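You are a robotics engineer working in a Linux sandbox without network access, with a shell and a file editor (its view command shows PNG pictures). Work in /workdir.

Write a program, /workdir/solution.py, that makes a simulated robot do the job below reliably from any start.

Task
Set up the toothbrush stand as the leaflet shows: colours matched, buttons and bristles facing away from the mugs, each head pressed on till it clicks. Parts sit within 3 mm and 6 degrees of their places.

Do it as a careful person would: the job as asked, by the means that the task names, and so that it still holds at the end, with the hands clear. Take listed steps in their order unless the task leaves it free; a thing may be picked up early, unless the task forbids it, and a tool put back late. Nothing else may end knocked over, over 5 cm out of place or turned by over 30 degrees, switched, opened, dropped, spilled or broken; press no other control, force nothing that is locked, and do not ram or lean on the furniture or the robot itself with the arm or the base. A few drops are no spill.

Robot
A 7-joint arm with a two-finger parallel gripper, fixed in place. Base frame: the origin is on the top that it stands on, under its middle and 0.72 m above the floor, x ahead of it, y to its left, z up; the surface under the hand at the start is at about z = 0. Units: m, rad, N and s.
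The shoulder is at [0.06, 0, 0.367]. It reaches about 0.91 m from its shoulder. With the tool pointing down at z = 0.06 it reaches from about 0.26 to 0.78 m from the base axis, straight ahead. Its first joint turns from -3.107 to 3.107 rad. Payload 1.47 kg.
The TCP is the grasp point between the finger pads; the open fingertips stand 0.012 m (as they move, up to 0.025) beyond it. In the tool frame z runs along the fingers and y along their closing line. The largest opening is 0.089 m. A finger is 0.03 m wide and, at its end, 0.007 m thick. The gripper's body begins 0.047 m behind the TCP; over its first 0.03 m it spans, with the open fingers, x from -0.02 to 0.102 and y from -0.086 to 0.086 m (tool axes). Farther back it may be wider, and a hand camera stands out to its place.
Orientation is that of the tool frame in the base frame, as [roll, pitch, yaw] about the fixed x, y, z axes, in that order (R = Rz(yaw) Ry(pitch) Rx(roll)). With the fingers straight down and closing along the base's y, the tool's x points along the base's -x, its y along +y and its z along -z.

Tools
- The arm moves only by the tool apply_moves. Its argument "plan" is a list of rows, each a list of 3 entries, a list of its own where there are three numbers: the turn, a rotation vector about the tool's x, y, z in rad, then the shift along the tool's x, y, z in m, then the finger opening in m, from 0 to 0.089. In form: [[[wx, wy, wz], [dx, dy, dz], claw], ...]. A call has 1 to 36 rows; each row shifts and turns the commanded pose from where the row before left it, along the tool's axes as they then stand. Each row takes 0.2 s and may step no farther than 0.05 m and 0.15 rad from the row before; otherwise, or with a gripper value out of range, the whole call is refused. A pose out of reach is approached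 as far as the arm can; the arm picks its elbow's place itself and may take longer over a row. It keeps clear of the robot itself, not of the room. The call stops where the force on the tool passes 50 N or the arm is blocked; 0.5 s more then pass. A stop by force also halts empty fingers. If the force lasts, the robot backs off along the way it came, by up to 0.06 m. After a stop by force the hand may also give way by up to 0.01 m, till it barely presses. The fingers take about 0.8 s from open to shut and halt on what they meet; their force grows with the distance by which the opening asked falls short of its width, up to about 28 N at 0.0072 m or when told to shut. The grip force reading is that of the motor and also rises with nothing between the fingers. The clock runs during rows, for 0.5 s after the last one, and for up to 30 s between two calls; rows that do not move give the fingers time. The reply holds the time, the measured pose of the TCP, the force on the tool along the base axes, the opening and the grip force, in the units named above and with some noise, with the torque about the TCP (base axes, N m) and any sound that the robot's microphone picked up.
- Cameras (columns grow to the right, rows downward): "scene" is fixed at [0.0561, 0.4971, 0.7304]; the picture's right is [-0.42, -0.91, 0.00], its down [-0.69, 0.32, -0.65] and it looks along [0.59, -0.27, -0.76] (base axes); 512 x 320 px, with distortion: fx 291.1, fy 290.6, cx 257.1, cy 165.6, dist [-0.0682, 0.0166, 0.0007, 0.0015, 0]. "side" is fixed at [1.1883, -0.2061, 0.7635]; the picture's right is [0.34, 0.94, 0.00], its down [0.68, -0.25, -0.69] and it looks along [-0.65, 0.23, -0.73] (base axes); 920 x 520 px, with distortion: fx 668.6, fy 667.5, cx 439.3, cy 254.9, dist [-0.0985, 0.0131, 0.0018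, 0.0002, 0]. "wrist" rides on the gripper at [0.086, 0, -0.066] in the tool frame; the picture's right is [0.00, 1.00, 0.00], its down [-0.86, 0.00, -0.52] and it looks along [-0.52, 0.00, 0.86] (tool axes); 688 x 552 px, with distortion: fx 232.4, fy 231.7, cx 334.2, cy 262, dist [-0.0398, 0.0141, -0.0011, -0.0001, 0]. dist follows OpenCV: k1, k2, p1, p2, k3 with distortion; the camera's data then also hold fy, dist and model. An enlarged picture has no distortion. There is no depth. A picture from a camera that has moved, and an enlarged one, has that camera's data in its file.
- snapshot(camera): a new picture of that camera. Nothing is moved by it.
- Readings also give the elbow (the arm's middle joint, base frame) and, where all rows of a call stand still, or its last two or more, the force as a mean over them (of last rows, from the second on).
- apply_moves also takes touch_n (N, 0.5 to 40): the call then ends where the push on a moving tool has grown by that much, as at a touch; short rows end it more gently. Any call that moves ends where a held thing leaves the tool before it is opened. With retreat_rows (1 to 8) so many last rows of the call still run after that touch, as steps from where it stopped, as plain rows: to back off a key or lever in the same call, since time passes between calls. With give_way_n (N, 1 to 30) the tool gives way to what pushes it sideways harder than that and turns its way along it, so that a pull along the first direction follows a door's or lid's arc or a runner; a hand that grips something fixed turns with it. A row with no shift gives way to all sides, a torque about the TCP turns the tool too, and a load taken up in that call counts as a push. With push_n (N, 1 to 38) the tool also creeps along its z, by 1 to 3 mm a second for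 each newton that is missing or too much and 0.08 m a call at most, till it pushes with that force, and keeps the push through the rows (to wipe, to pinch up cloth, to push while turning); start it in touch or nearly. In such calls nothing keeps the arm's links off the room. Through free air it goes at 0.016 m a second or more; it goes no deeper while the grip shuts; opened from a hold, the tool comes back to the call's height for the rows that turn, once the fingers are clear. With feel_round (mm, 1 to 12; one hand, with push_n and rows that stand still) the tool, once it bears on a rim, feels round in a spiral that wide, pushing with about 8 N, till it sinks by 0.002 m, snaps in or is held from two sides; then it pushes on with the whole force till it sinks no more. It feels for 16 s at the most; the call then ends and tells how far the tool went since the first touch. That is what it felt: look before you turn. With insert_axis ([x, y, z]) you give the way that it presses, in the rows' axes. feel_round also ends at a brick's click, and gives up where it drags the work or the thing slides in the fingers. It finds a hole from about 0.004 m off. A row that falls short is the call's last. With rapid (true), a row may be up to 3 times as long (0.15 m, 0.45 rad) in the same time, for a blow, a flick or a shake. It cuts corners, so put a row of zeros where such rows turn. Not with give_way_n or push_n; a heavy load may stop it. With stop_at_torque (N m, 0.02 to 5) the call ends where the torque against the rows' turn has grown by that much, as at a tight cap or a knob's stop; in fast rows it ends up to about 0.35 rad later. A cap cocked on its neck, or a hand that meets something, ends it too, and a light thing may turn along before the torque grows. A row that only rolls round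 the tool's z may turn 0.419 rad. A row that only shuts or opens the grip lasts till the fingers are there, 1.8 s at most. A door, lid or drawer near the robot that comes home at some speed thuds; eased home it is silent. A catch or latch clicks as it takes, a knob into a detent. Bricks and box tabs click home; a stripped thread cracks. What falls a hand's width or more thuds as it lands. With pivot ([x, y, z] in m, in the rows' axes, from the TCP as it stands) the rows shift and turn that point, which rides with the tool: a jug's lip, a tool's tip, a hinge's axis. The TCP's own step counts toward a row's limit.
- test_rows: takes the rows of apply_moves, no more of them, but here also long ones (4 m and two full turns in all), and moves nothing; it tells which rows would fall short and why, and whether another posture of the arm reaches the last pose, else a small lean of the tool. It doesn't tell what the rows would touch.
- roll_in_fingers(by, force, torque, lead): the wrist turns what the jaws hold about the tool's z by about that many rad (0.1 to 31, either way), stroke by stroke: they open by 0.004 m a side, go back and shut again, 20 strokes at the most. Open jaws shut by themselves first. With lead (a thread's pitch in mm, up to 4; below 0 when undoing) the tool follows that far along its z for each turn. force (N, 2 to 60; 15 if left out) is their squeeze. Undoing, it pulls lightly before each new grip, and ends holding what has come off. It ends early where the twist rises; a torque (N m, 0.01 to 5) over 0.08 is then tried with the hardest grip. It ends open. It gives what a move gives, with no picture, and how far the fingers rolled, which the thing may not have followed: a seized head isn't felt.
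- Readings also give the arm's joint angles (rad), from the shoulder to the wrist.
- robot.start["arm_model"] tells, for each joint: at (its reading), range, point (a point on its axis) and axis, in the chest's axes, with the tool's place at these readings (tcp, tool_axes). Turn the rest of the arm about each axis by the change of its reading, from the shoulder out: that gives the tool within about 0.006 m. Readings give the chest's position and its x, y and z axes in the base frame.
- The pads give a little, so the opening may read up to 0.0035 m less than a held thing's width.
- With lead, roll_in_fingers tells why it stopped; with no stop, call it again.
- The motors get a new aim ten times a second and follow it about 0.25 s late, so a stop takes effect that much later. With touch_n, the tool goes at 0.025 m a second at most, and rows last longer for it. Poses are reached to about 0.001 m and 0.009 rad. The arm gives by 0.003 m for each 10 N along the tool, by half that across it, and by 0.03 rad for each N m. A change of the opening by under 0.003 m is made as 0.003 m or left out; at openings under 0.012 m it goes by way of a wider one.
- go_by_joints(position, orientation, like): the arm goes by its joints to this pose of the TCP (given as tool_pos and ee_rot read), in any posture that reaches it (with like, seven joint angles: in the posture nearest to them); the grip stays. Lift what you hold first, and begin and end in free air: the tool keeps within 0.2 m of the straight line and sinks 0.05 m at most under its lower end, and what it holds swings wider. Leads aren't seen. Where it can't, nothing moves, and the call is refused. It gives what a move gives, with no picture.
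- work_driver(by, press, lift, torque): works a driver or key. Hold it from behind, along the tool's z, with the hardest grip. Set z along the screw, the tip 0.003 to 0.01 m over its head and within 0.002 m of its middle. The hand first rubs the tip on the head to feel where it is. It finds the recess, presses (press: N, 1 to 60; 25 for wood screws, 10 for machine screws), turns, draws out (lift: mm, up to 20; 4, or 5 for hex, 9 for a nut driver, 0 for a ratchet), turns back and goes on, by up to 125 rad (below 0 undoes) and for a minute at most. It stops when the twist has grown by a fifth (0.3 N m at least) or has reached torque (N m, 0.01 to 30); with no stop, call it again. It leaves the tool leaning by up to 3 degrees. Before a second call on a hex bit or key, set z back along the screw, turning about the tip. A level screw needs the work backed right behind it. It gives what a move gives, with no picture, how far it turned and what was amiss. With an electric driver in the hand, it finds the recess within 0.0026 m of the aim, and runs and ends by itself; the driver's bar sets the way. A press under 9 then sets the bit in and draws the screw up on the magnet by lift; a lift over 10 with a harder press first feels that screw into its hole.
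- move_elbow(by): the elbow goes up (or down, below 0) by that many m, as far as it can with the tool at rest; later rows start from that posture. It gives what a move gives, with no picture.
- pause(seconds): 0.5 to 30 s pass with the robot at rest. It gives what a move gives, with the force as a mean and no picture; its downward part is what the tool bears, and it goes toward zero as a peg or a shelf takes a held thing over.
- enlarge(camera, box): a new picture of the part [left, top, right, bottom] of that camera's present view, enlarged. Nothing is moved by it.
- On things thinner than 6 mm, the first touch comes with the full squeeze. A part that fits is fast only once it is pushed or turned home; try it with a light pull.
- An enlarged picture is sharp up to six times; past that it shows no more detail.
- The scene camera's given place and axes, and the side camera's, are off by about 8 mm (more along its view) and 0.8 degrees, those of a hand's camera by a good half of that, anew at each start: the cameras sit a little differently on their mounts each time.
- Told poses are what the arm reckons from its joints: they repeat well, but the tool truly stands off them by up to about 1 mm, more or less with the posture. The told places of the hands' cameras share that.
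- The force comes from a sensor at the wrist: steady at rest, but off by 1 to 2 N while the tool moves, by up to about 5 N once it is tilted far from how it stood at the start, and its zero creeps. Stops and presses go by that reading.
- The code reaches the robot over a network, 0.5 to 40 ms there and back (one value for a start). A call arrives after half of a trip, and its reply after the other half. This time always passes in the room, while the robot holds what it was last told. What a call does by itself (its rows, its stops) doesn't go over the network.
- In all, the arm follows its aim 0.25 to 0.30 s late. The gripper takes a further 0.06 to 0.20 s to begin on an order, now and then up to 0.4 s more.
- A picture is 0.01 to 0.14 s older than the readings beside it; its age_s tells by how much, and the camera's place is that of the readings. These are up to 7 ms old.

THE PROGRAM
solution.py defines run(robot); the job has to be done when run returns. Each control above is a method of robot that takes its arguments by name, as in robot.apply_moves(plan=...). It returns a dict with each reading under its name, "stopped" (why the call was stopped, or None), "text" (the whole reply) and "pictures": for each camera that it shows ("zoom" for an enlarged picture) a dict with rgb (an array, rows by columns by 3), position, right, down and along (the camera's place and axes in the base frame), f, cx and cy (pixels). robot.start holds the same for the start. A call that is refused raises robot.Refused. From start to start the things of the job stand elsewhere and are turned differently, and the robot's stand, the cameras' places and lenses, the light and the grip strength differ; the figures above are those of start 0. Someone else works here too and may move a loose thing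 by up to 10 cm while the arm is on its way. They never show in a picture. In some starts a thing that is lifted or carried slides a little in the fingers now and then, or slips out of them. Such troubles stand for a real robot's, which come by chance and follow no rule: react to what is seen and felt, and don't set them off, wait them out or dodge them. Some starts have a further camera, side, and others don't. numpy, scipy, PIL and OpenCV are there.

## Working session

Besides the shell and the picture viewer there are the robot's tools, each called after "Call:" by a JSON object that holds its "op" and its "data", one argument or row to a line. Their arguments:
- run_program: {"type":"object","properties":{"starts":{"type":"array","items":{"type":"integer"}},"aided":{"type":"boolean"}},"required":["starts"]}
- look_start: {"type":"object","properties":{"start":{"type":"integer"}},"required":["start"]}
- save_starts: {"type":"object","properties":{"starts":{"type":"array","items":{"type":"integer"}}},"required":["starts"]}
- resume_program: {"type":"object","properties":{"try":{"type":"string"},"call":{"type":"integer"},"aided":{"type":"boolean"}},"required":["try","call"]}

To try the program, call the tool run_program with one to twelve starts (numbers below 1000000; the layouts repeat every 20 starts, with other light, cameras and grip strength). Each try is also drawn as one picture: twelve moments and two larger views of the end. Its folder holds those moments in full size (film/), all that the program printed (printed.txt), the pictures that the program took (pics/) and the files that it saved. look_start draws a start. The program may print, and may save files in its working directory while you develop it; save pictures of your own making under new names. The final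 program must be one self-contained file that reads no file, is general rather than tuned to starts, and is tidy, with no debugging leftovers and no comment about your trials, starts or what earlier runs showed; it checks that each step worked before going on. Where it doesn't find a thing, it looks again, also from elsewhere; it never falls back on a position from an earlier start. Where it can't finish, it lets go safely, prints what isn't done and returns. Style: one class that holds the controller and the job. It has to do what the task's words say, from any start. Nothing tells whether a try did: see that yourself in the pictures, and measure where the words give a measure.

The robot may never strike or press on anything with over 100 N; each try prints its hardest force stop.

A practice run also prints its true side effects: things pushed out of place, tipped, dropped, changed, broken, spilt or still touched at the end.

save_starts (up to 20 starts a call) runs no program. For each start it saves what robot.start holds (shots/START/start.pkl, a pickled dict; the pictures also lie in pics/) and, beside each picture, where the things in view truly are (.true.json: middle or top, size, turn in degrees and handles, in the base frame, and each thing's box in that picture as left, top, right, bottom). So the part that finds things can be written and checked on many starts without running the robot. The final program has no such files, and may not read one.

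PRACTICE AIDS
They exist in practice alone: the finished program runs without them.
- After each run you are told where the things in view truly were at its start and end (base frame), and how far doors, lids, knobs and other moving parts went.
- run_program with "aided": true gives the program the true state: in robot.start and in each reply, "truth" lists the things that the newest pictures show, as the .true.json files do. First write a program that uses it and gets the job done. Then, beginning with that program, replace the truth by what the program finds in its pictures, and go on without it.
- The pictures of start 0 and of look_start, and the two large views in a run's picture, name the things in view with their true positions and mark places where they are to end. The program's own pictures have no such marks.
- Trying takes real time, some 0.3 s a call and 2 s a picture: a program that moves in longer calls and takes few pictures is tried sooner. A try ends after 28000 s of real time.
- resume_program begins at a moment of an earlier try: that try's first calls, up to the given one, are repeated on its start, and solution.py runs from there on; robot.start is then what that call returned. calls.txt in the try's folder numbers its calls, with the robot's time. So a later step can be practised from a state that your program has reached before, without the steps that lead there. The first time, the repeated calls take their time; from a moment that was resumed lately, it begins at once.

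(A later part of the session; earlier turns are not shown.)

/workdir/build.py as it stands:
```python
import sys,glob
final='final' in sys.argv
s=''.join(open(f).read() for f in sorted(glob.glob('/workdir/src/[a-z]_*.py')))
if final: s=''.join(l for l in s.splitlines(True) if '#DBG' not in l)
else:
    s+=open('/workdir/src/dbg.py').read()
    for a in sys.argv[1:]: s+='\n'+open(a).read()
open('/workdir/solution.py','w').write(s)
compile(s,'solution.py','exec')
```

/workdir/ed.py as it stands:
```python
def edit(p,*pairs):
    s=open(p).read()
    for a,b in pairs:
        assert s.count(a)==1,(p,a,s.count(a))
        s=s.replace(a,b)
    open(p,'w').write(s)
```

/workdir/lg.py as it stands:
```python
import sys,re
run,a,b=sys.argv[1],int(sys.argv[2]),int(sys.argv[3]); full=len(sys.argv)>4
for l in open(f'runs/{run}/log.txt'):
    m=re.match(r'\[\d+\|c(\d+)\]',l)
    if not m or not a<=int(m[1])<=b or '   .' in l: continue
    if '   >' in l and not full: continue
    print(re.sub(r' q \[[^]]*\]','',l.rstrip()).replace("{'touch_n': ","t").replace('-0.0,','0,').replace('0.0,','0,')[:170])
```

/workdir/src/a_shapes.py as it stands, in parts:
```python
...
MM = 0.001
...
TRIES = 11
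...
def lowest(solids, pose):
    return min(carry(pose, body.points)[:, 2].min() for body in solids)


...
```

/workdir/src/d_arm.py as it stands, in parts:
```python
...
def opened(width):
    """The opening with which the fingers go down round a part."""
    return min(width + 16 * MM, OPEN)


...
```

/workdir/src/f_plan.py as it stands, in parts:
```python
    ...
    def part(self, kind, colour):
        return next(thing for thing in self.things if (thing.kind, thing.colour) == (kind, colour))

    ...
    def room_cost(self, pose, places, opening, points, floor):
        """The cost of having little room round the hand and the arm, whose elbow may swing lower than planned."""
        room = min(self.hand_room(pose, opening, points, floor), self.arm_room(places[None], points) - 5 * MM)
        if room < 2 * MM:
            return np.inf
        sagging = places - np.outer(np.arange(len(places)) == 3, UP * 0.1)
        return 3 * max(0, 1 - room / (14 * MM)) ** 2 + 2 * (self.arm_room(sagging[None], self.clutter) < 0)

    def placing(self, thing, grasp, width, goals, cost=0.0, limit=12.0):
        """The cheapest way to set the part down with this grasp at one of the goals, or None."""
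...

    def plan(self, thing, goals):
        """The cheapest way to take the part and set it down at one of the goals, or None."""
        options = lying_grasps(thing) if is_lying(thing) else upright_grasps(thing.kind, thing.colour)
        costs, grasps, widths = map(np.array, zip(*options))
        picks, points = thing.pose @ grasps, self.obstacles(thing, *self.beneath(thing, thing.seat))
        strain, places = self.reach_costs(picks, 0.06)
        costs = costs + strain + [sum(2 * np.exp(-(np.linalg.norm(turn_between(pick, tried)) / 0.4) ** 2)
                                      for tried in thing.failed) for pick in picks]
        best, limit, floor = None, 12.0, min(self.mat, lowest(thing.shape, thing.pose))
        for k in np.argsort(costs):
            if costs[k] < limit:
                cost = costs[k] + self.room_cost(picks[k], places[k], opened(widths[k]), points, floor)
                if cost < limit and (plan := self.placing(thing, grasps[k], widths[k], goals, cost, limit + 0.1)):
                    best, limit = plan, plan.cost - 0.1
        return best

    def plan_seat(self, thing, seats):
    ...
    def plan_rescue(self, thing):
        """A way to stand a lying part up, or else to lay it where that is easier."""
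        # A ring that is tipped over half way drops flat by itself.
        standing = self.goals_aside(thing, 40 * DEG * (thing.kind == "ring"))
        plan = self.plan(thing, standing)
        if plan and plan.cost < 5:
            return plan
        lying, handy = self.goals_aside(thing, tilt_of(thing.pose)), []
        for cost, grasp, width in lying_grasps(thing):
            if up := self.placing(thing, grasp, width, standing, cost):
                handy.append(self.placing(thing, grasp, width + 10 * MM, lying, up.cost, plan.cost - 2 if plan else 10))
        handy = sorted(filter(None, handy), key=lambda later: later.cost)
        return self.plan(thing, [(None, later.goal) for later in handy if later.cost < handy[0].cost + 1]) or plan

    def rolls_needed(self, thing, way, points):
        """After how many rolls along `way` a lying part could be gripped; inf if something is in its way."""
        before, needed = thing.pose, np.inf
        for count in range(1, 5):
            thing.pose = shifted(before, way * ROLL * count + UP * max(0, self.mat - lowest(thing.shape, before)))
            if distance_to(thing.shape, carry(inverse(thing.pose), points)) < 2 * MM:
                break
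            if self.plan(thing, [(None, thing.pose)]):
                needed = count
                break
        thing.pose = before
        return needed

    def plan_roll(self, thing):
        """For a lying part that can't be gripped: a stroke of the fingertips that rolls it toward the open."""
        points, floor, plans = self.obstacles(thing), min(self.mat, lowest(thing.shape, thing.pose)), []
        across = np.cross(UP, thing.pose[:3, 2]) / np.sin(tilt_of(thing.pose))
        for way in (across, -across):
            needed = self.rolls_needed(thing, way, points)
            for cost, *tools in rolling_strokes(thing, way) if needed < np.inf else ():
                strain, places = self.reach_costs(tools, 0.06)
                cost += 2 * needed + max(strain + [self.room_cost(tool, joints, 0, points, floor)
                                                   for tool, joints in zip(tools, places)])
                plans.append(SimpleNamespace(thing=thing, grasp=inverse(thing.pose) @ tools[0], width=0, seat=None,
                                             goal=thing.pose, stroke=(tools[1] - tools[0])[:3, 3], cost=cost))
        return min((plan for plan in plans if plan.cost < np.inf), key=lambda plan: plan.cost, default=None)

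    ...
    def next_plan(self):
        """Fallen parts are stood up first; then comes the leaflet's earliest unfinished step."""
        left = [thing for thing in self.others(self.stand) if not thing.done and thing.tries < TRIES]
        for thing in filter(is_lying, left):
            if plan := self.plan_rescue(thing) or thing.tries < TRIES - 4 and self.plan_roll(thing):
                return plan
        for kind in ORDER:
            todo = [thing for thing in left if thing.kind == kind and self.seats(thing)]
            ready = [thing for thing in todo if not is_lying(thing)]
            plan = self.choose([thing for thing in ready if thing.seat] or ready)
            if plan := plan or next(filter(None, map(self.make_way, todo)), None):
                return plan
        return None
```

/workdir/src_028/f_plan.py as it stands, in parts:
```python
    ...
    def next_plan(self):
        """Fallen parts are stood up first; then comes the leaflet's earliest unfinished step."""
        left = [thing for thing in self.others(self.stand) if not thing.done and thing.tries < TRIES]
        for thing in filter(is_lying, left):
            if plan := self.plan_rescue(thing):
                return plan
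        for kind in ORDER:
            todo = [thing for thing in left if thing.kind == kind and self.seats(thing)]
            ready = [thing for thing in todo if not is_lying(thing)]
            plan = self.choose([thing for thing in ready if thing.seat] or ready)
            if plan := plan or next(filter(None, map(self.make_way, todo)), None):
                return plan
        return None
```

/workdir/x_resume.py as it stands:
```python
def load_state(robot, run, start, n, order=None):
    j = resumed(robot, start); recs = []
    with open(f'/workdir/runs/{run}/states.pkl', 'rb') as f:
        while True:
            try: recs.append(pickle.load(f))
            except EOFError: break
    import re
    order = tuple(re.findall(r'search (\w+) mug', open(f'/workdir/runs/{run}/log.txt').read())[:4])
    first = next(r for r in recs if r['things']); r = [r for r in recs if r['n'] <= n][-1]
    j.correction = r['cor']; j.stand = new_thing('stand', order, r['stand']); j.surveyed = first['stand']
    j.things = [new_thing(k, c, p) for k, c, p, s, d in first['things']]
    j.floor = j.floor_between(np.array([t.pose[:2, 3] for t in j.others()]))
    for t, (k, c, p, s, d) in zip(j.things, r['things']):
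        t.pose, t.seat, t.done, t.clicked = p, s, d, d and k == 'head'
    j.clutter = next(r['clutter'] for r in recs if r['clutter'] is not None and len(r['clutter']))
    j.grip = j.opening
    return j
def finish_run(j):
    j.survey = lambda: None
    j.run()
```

```bash
cd /workdir && cat > e3.py <<'E'
from ed import edit
edit('src/f_plan.py',
('''    def plan(self, thing, goals):
        """The cheapest way to take the part and set it down at one of the goals, or None."""
''','''    def takings(self, thing):
        """The grasps in reach, cheapest first: the cost without and with that of tight room, the grasp, its width."""
'''),
('''        best, limit, floor = None, 12.0, min(self.mat, lowest(thing.shape, thing.pose))
        for k in np.argsort(costs):
            if costs[k] < limit:
                cost = costs[k] + self.room_cost(picks[k], places[k], opened(widths[k]), points, floor)
                if cost < limit and (plan := self.placing(thing, grasps[k], widths[k], goals, cost, limit + 0.1)):
                    best, limit = plan, plan.cost - 0.1
        return best
''','''        floor = min(self.mat, lowest(thing.shape, thing.pose))
        for k in np.argsort(costs)[:np.isfinite(costs).sum()]:
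            room = self.room_cost(picks[k], places[k], opened(widths[k]), points, floor)
            yield costs[k], costs[k] + room, grasps[k], widths[k]

    def plan(self, thing, goals):
        """The cheapest way to take the part and set it down at one of the goals, or None."""
        best, limit = None, 12.0
        for least, cost, grasp, width in self.takings(thing):
            if least >= limit:
                break
            if cost < limit and (plan := self.placing(thing, grasp, width, goals, cost, limit + 0.1)):
                best, limit = plan, plan.cost - 0.1
        return best
'''),
('''points)) < 2 * MM:
                break
            if self.plan(thing, [(None, thing.pose)]):''','''points)) < -MM:
                break
            if any(cost < 7 for _, cost, _, _ in self.takings(thing)):'''),
('''        for way in (across, -across):
''','''        for way in (across, -across) if thing.tries < TRIES - 4 else ():
'''),
('''        """A way to stand a lying part up, or else to lay it where that is easier."""''',
 '''        """A way to stand a lying part up, or else to lay or roll it to where that is easier."""'''),
('''        return self.plan(thing, [(None, later.goal) for later in handy if later.cost < handy[0].cost + 1]) or plan
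''','''        goals = [(None, later.goal) for later in handy if later.cost < handy[0].cost + 1]
        return self.plan(thing, goals) or plan or self.plan_roll(thing)
'''),
('''self.plan_rescue(thing) or thing.tries < TRIES - 4 and self.plan_roll(thing):''','''self.plan_rescue(thing):'''))
E
python e3.py; export OMP_NUM_THREADS=1 OPENBLAS_NUM_THREADS=1
(timeout 560 python t41.py handle 13,14,33,72,74,17 > v/h1.txt 2>&1 &) ; (python t41.py run; python t41.py head 32,51,65,66,78) > v/h2.txt 2>&1; sleep 5; cat v/h1.txt v/h2.txt
cat > x_a.py <<'E'
def run(robot):
    j = load_state(robot, '028_start616', 616, N0)
    nxt = j.next_plan
    j.next_plan = lambda: nxt() if not j.part('handle', 'blue').done else None
    finish_run(j)
E
grep -n "PLAN\|RESULT" runs/028_start616/log.txt | sed -n 14,22p | cut -c1-120
```

```text
handle 13 [199. 206.] ax -136 r 0.27 roll c4.9 lean 0.3 h85  2s | roll c2.8 lean 0.3 h85  2s | PICK 1.1
handle 14 [220.  11.] ax 68 r 0.37 roll c2.6 lean 0.3 h60  3s | PICK 1.8
handle 33 [172. 115.] ax 179 r 0.35 roll c5.1 lean 0.1 h30  4s | PICK 2.4
handle 72 [ 24. -40.] ax 178 r 0.50 roll c2.5 lean 0.2 h85  4s | PICK 2.9
handle 74 [214.  71.] ax 91 r 0.32 roll c5.7 lean 0.2 h30  3s | PICK 2.9
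162 NONE
275 roll c2.6 lean 0.3 h85  3s | PICK 1.2
head 32 [-63. -33.] ax 2 r 0.63 roll c4.4 lean 0.4 h22  3s | PICK 3.7
head 51 [-137.  -30.] ax 173 r 0.65 NONE
head 65 [-189.   -2.] ax 160 r 0.68 NONE
head 66 [-115.  -33.] ax 0 r 0.68 roll c4.3 lean -0.3 h15  3s | PICK 4.0
head 78 [-133.  -53.] ax -144 r 0.62 roll c3.5 lean -0.4 h22  2s | PICK 2.1
283:[389|c182] PLAN yellow handle yellow 0.1 lean -0.0 heading 80 (483.3,51.0,25.4) yaw 135.4 tilt 0.0
307:[440|c204] RESULT yellow handle yellow
308:[440|c204] PLAN green handle green 0.2 lean -0.0 heading 120 (533.7,2.9,25.4) yaw 135.4 tilt 0.0
331:[489|c225] RESULT green handle green
332:[489|c225] PLAN green ring green 0.0 lean -0.0 heading 270 (533.0,2.2,147.2) yaw -29.7 tilt 0.2
355:[552|c246] RESULT green ring green
356:[552|c246] PLAN yellow ring yellow 0.0 lean -0.0 heading 270 (484.4,51.4,146.7) yaw -29.6 tilt 0.3
379:[615|c267] RESULT yellow ring yellow
380:[615|c267] PLAN pink ring pink 1.0 lean -0.2 heading 225 (581.9,-47.3,147.0) yaw 0.4 tilt 0.3
```

Call:
{"op": "save_starts", "data": {
  "starts": [616]
}}

```text
shots/616: start.pkl, pics/000_scene.true.json, pics/000_wrist.true.json, pics/000_side.true.json
```

```bash
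cd /workdir && sed -n 222,232p runs/028_start616/calls.txt; python lg.py 028_start616 221 228 f | cut -c1-130
```

```text
222 478.0 s apply_moves
223 479.9 s apply_moves
224 485.3 s apply_moves
225 486.8 s apply_moves
226 489.3 s apply_moves
227 489.3 s enlarge
228 523.3 s apply_moves
229 523.3 s snapshot
230 525.6 s apply_moves
231 525.6 s enlarge
232 526.6 s apply_moves
[480|c221]   > 7 t4} [0.5332, 0.0041, 0.1585] F [0.1, 0.3, -1.0] w 0.0265 27.9
[480|c221] entry d[-0.1, 0.5, -1.4] r[-0.4, -0.1, 0.1]
[485|c222]   > 25 t4} [0.5332, 0.0034, 0.1372] F [-0.1, 0.4, 0.3] w 0.0265 27.9 stopped in row 24: TOUCH
[485|c222] down d[-0.1, -0.2, -0.7] r[0.1, 0.1, 0.1]
[487|c223]   > 3  [0.5332, 0.0034, 0.1372] F [0.1, 0.4, -0.2] w 0.0365 0.0
[489|c224]   > 10  [0.5332, 0.0034, 0.2217] F [-0.1, 0.4, -0.2] w 0.0365 0.0
[489|c225] placed green handle [1.63, 1.6, 1.56] 1.63 (532.9,2.5,25.2) yaw 135.7 tilt 0.2 d[-0.4, 0.1, -0.5] r[0.1, 0, 0.3]
[489|c225] RESULT green handle green
[489|c225] PLAN green ring green 0.0 lean -0.0 heading 270 (533.0,2.2,147.2) yaw -29.7 tilt 0.2
[523|c226]   > 17  [0.6596, 0.1214, 0.2039] F [-0.4, 0.4, -0.2] w 0.0365 0.0
[526|c228]   > 8  [0.6594, 0.1224, 0.0804] F [0.5, -0.2, 0.0] w 0.0365 0.0
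```

```bash
cd /workdir && sed -i "s/N0/225/; s/    nxt = j.next_plan/    j.part('handle', 'green').done = True; j.part('handle', 'blue').tries = 1\n    nxt = j.next_plan/" x_a.py && cat x_a.py && python build.py x_resume.py x_a.py
```

```text
def run(robot):
    j = load_state(robot, '028_start616', 616, 225)
    j.part('handle', 'green').done = True; j.part('handle', 'blue').tries = 1
    nxt = j.next_plan
    j.next_plan = lambda: nxt() if not j.part('handle', 'blue').done else None
    finish_run(j)
```

Call:
{"op": "resume_program", "data": {
  "try": "028_start616",
  "call": 227
}}

```text
start 616: the program ran to its end; ended at 718 s after 95 calls; force stops 0; side effects: none; picture: runs/030_start616/film.png
truly, at the start (base frame, m): blue tooth mug middle [0.71, -0.305, 0.044], turned -104.0 degrees; blue toothbrush handle middle [0.315, 0.074, 0.084], turned 140.0 degrees; blue marker ring middle [0.506, 0.166, 0.013], turned -160.0 degrees; pink tooth mug middle [0.622, -0.233, 0.044], turned 136.0 degrees; pink toothbrush handle middle [0.258, 0.131, 0.084], turned 152.0 degrees; pink marker ring middle [0.801, -0.029, 0.013], turned 24.0 degrees; green tooth mug middle [0.789, -0.193, 0.044], turned 154.0 degrees; green toothbrush handle middle [0.375, 0.135, 0.084], turned 149.0 degrees; green marker ring middle [0.66, 0.121, 0.013], turned -5.0 degrees; yellow tooth mug middle [0.689, -0.166, 0.044], turned 133.0 degrees; yellow toothbrush handle middle [0.318, 0.191, 0.084], turned 118.0 degrees; yellow marker ring middle [0.6, 0.153, 0.013], turned 18.0 degrees; stand-up toothpaste middle [0.452, 0.211, 0.068], turned 49.0 degrees; brush head middle [0.835, -0.139, 0.046], turned 156.0 degrees; brush head middle [0.794, -0.098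, 0.046], turned 121.0 degrees; brush head middle [0.751, -0.055, 0.046], turned 149.0 degrees
truly, at the end (base frame, m): blue tooth mug middle [0.585, -0.142, 0.062], turned -89.0 degrees; blue toothbrush handle middle [0.632, -0.097, 0.102], turned 135.0 degrees; blue marker ring middle [0.506, 0.166, 0.013], turned -160.0 degrees; pink tooth mug middle [0.537, -0.093, 0.062], turned 151.0 degrees; pink toothbrush handle middle [0.582, -0.047, 0.102], turned 136.0 degrees; pink marker ring middle [0.801, -0.029, 0.013], turned 24.0 degrees; green tooth mug middle [0.487, -0.043, 0.062], turned 98.0 degrees; green toothbrush handle middle [0.532, 0.002, 0.102], turned 135.0 degrees; green marker ring middle [0.66, 0.121, 0.013], turned -5.0 degrees; yellow tooth mug middle [0.437, 0.006, 0.062], turned 148.0 degrees; yellow toothbrush handle middle [0.484, 0.052, 0.102], turned 135.0 degrees; yellow marker ring middle [0.6, 0.153, 0.013], turned 18.0 degrees; stand-up toothpaste middle [0.401, 0.052, 0.086], turned 135.0 degrees; brush head middle [0.835, -0.139, 0.046], turned 156.0 degrees; brush head middle [0.794, -0.098, 0.046], turned 121.0 degrees; brush head middle [0.751, -0.055, 0.046], turned 149.0 degrees
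Not done: blue ring, pink ring, green ring, yellow ring, head, head, head, head
```

```bash
cd /workdir && ls && wc -l src/*.py && python lg.py 030_start616 0 95 | cut -c1-220 | head -150
```

```text
build.py
cal0.npy
cal_fixf.npy
cal_freef,sp.npy
cal_freef.npy
d1.txt
d2.txt
dev.py
dry.py
ds.py
e1.py
e2.py
e3.py
ed.py
ev.py
h.txt
hl.py
hs.py
hstat.py
hstat2.py
layouts.pkl
lg.py
lib0.py
m_parts.py
m_rect.py
m_stand.py
mklay.py
mont.py
pics
rp.py
runs
sb.py
sheet.py
shots
solution.py
sr.py
src
src_011
src_015
src_016
src_017pre
src_025
src_028
start0
stats.py
sv.py
t1.py
t10.py
t11.py
t12.py
t13.py
t14.py
t15.py
t16.py
t17.py
t18.py
t19.py
t2.py
t20.py
t21.py
t22.py
t23.py
t24.py
t25.py
t3.py
t30.py
t31.py
t32.py
t33.py
t34.py
t35.py
t36.py
t37.py
t38.py
t39.py
t4.py
t40.py
t41.py
t42.py
t5.py
t6.py
t7.py
t8.py
t9.py
v
vis0.py
x_a.py
x_drop.py
x_env.py
x_resume.py
x_survey.py
   269 src/a_shapes.py
   226 src/b_vision.py
   181 src/c_search.py
   327 src/d_arm.py
    43 src/dbg.py
   247 src/e_look.py
   206 src/f_plan.py
   397 src/g_job.py
     3 src/z_run.py
  1899 total
[491|c0] PLAN blue handle None 2.6 lean -0.0 heading 323 (324.0,82.3,20.7) yaw 154.8 tilt 90.0
[517|c4] sight blue handle 1.28 (324.0,82.4,21.1) yaw 151.9 tilt 90.0 d[0, 0.1, 0.4] r[-2.7, -1.4, 0.1]
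[563|c27] stand 0.9825799447295697
[563|c27] still there blue mug 1.63 d[0.6, 0.6, -0.2] r[-0.2, 0.1, -0.0]
[563|c27] still there pink mug 1.68 d[1.0, -0.2, 0.0] r[0.2, 0.3, -0.0]
[563|c27] still there green mug 1.66 d[0.3, -0.5, -0.3] r[0, 0.2, -0.0]
[563|c27] still there yellow mug 1.83 d[0, -1.6, -0.4] r[0.2, -0.1, 0.0]
[563|c27] still there pink handle 1.53 d[0.4, 0, 0.7] r[-0.2, 0.3, -0.7]
[563|c27] still there green handle 1.53 d[0, -0.5, 0.4] r[-0.1, 0, -0.9]
[563|c27] still there yellow handle 1.52 d[-0.1, -1.0, 0.4] r[-0.1, -0.1, -0.4]
[563|c27] still there blue ring 1.85 d[0, -0.1, -0.3] r[0, 0, 0.0]
[563|c27] still there pink ring 1.55 d[0.2, -0.1, -0.4] r[0, 0, 0.0]
[563|c27] still there green ring 1.76 d[0.1, -0.1, 0.2] r[0, 0, -0.0]
[563|c27] still there yellow ring 1.74 d[0, -0.2, 0.1] r[0, 0, -0.0]
[563|c27] still there tube 1.12 d[-0.4, -1.9, -0.4] r[-0.2, -0.2, -0.9]
[563|c27] still there head 1.46 d[0.2, 0, -0.6] r[0.1, 0, -0.0]
[563|c27] still there head 1.42 d[0.2, -0.1, -0.7] r[-0.1, 0.1, -0.0]
[563|c27] still there head 1.4 d[0, 0, -0.4] r[0.1, -0.1, -0.0]
[563|c27] still there head 1.16 d[0, -0.1, -0.3] r[0.2, -0.1, 0.0]
[563|c27] search blue handle None 1.72 (313.5,98.4,19.4) yaw 42.4 tilt 89.8
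[610|c35] study blue handle 1.66 (315.1,99.6,20.5) yaw 41.0 tilt 90.0 lowest 0.006887266067877054
[610|c35] PLAN blue handle None 1.4 lean -1.0 heading 167 (650,35.0,8.0) yaw -79.0 tilt 0.0
[620|c38] sight blue handle 1.49 (314.5,99.8,19.7) yaw 40.4 tilt 90.2 d[-0.6, 0.2, -0.8] r[-0.3, 0.1, -0.3]
[625|c41] sight blue handle 1.19 (314.1,99.1,19.7) yaw 40.8 tilt 90.0 d[-0.5, -0.7, -0.0] r[0.4, 0, -0.0]
[629|c45] load blue handle 1.42 1.42 (313.4,98.7,40.3) yaw 41.9 tilt 89.9 change d[0, 0.4, 0.4] r[-0.1, 0.1, -0.8]
[636|c47] load blue handle 1.3 1.3 (650.4,36.7,31.2) yaw -78.8 tilt 0.4 change d[-0.3, 0.3, -1.5] r[0.1, 0, 0.2]
[638|c49] load blue handle 1.33 1.33 (649.6,35.3,13.7) yaw -78.6 tilt 0.3 change d[-0.4, 0.1, 0.1] r[0.1, 0.1, -0.1]
[641|c51] entry d[0, 0.5, 0.1] r[-0.2, 0.2, -0.1]
[642|c52] down d[0.1, 0.8, 0.1] r[-0.2, 0.2, -0.1]
[647|c55] sight blue handle 1.06 (649.9,35.3,8.0) yaw -77.5 tilt 0.0 d[0, -0.3, -0.0] r[0, 0, 1.6]
[647|c55] PLAN blue handle blue 0.5 lean 0.1 heading 40 (632.9,-96.5,26.0) yaw 135.4 tilt 0.0
[660|c60] sight blue handle 1.58 (650.4,34.9,8.0) yaw -78.2 tilt 0.0 d[0.5, -0.4, -0.0] r[0, 0, -0.7]
[667|c63] sight blue handle 1.54 (650,36.1,8.0) yaw -77.8 tilt 0.0 d[-0.4, 1.2, -0.0] r[0, 0, 0.4]
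[671|c67] load blue handle 0.61 1.77 (651.6,36.8,16.2) yaw -79.5 tilt 0.5 change d[0.9, 1.2, 14.4] r[-0.3, 0.1, 1.7]
[678|c69] load blue handle 1.6 1.6 (632.8,-95.5,98.4) yaw 135.8 tilt 0.1 change d[0.1, -0.6, 0.1] r[-0.1, 0.1, -0.0]
[681|c71] seat stand 1.82 (557.9,-23.1,25.6) yaw 135.4 tilt 0.0 change d[-0.3, -0.4, -0.4] r[0, 0, -0.0]
[681|c72] load blue handle 1.67 1.67 (632.8,-96.2,52.6) yaw 135.3 tilt 0.1 change d[0.1, -0.6, 0.3] r[0.1, 0.1, 0.0]
[684|c74] entry d[0.3, 0.1, -1.5] r[0.1, -0.1, -0.1]
[689|c75] down d[0, -0.2, -0.4] r[0.2, -0.1, -0.1]
[693|c78] placed blue handle [1.63, 1.59, 1.55] 1.63 (632.5,-96.8,25.2) yaw 135.3 tilt 0.3 d[-0.2, 0.1, -0.5] r[0.2, -0.3, -0.1]
[693|c78] RESULT blue handle blue
[718|c94] stand 0.963497049305159
[718|c94] still there blue mug 1.53 d[0.4, 0.6, -0.2] r[-0.1, 0.1, -0.0]
[718|c94] still there pink mug 1.6 d[1.0, -0.2, 0.2] r[0.2, 0.4, -0.0]
[718|c94] still there green mug 1.65 d[0.3, -0.3, -0.1] r[0.2, 0.1, 0.0]
[718|c94] still there yellow mug 1.87 d[0, -1.6, -0.4] r[0.3, -0.2, 0.0]
[718|c94] still there blue handle 1.53 d[0.9, 0, 0.8] r[-0.5, 0, -1.3]
[718|c94] still there pink handle 1.51 d[0.4, 0, 0.6] r[-0.2, 0.3, -0.6]
[718|c94] still there green handle 1.6 d[0.1, -0.4, 0.4] r[0, -0.1, -0.7]
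[718|c94] still there yellow handle 1.55 d[-0.3, -1.0, 0.4] r[-0.1, 0, -0.2]
[718|c94] still there blue ring 1.86 d[0, -0.1, -0.2] r[0, 0, 0.0]
[718|c94] still there pink ring 1.6 d[0.1, 0, -0.2] r[0, 0, -0.0]
[718|c94] still there green ring 1.75 d[0.1, 0, 0.4] r[0, 0, 0.0]
[718|c94] still there yellow ring 1.75 d[0.1, -0.1, -0.0] r[0, 0, -0.0]
[718|c94] still there tube 1.24 d[-0.5, -2.0, -0.6] r[-0.3, -0.4, -0.8]
[718|c94] still there head 1.46 d[0.2, 0, -0.6] r[0.1, 0, -0.0]
[718|c94] still there head 1.47 d[0.2, -0.1, -0.5] r[0, 0, -0.0]
[718|c94] still there head 1.44 d[0.2, 0, -0.6] r[0, 0, -0.0]
[718|c94] still there head 1.22 d[0.1, -0.1, -0.6] r[0.2, -0.1, 0.0]
```

```bash
cd /workdir && python lg.py 028_start618 415 455 | cut -c1-220 | head -120; cat build.py
```

```text
[746|c418] sight head 1.66 (788.5,339.0,8.0) yaw -160.2 tilt 0.0 d[-0.9, 0.9, -0.0] r[0, 0, 1.9]
[752|c421] sight head 1.43 (788.2,338.1,8.0) yaw -160.2 tilt 0.0 d[-0.3, -0.9, -0.0] r[0, 0, -0.0]
[757|c425] load head 1.41 1.41 (787.6,335.2,38.8) yaw -161.4 tilt 0.6 change d[-2.7, 1.7, 2.7] r[-0.3, 0.5, 1.2]
[763|c426] elbow 0.1078219844711551
[764|c427] load head 0.89 0.89 (545.9,228.5,221.9) yaw 179.3 tilt 0.4 change d[-0.2, 0.2, 0.9] r[-0.4, 0.2, 0.1]
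[770|c429] seat pink handle 0.51 (543.5,227.6,26.0) yaw 179.3 tilt 0.0 change d[-0.5, -0.2, 0.0] r[0, 0, -0.0]
[770|c429] placed pink handle [0.53, 0.49, 0.45, 0.34, 0.03, 0.09, 0.38, 0.2, 0.4, -0.01, -0.02, -0.12, 0.06, -0.01, 0.38] 0.53 (544.0,227.8,26.0) yaw 178.4 tilt 0.3 d[0,
[770|c429] SETBACK the pink handle did not stay in its place
[816|c450] stand 0.9400195106299294
[816|c450] still there blue mug 1.45 d[-1.1, -1.7, -0.9] r[0.3, -0.4, -0.0]
[816|c450] still there pink mug 1.52 d[-1.3, 0.5, -0.6] r[0, -0.2, -0.0]
[816|c450] still there green mug 1.51 d[0.1, 1.4, -0.5] r[0.1, 0, 0.0]
[816|c450] still there yellow mug 1.76 d[0.6, 0.9, -0.2] r[0.2, 0, 0.0]
[816|c450] still there blue handle 1.56 d[-1.3, -1.3, 0.2] r[-0.2, -0.1, -0.8]
[816|c450] still there green handle 1.55 d[-1.7, 0.5, 0.1] r[-0.1, 0.1, -0.1]
[816|c450] still there yellow handle 1.5 d[-0.7, 1.7, 0.1] r[0, 0, 0.3]
[816|c450] still there blue ring 1.65 d[-1.6, -0.8, -0.4] r[0, 0, 0.0]
[816|c450] still there pink ring 1.6 d[-1.4, -0.1, 0.0] r[0.1, 0, -0.0]
[816|c450] still there green ring 1.69 d[-1.4, 0.1, 0.5] r[0, -0.1, 0.0]
[816|c450] still there yellow ring 1.71 d[-1.9, 0.8, 1.0] r[-0.1, -0.1, -0.0]
[816|c450] still there tube 1.15 d[0, 2.8, 0.0] r[0.4, 0.3, -1.6]
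[816|c450] still there head 1.29 d[-0.1, -0.1, -0.2] r[0, 0.1, -0.0]
[816|c450] still there head 0.94 d[-0.8, 0.4, -0.7] r[-0.1, 0.1, 0.2]
[816|c450] still there head 1.43 d[-1.6, -1.5, 0.4] r[0.2, 0.3, -1.3]
[816|c450] search pink handle pink 1.27 (544.2,227.8,25.6) yaw -179.6 tilt 0.2
[816|c450] search head None 1.26 (547.8,381.2,8.0) yaw 160.7 tilt 0.0
[816|c450] PLAN pink handle pink 1.2 lean -0.0 heading 40 (544.0,227.8,26.0) yaw 179.5 tilt 0.0
[852|c453] sight pink handle 1.38 (544.6,227.2,25.1) yaw 179.1 tilt 0.3 d[0.4, -0.6, -0.5] r[0.4, 0.1, -1.3]
[852|c454] placed pink handle [1.32, 1.3, 1.26] 1.32 (544.6,227.3,25.4) yaw 178.9 tilt 0.3 d[0.6, -0.6, -0.6] r[0.3, 0, -0.6]
[852|c454] RESULT pink handle pink
[852|c454] PLAN head green 0.1 lean -0.0 heading 120 (476.5,226.8,157.8) yaw 179.5 tilt 0.1
import sys,glob
final='final' in sys.argv
s=''.join(open(f).read() for f in sorted(glob.glob('/workdir/src/[a-z]_*.py')))
if final: s=''.join(l for l in s.splitlines(True) if '#DBG' not in l)
else:
    s+=open('/workdir/src/dbg.py').read()
    for a in sys.argv[1:]: s+='\n'+open(a).read()
open('/workdir/solution.py','w').write(s)
compile(s,'solution.py','exec')
```

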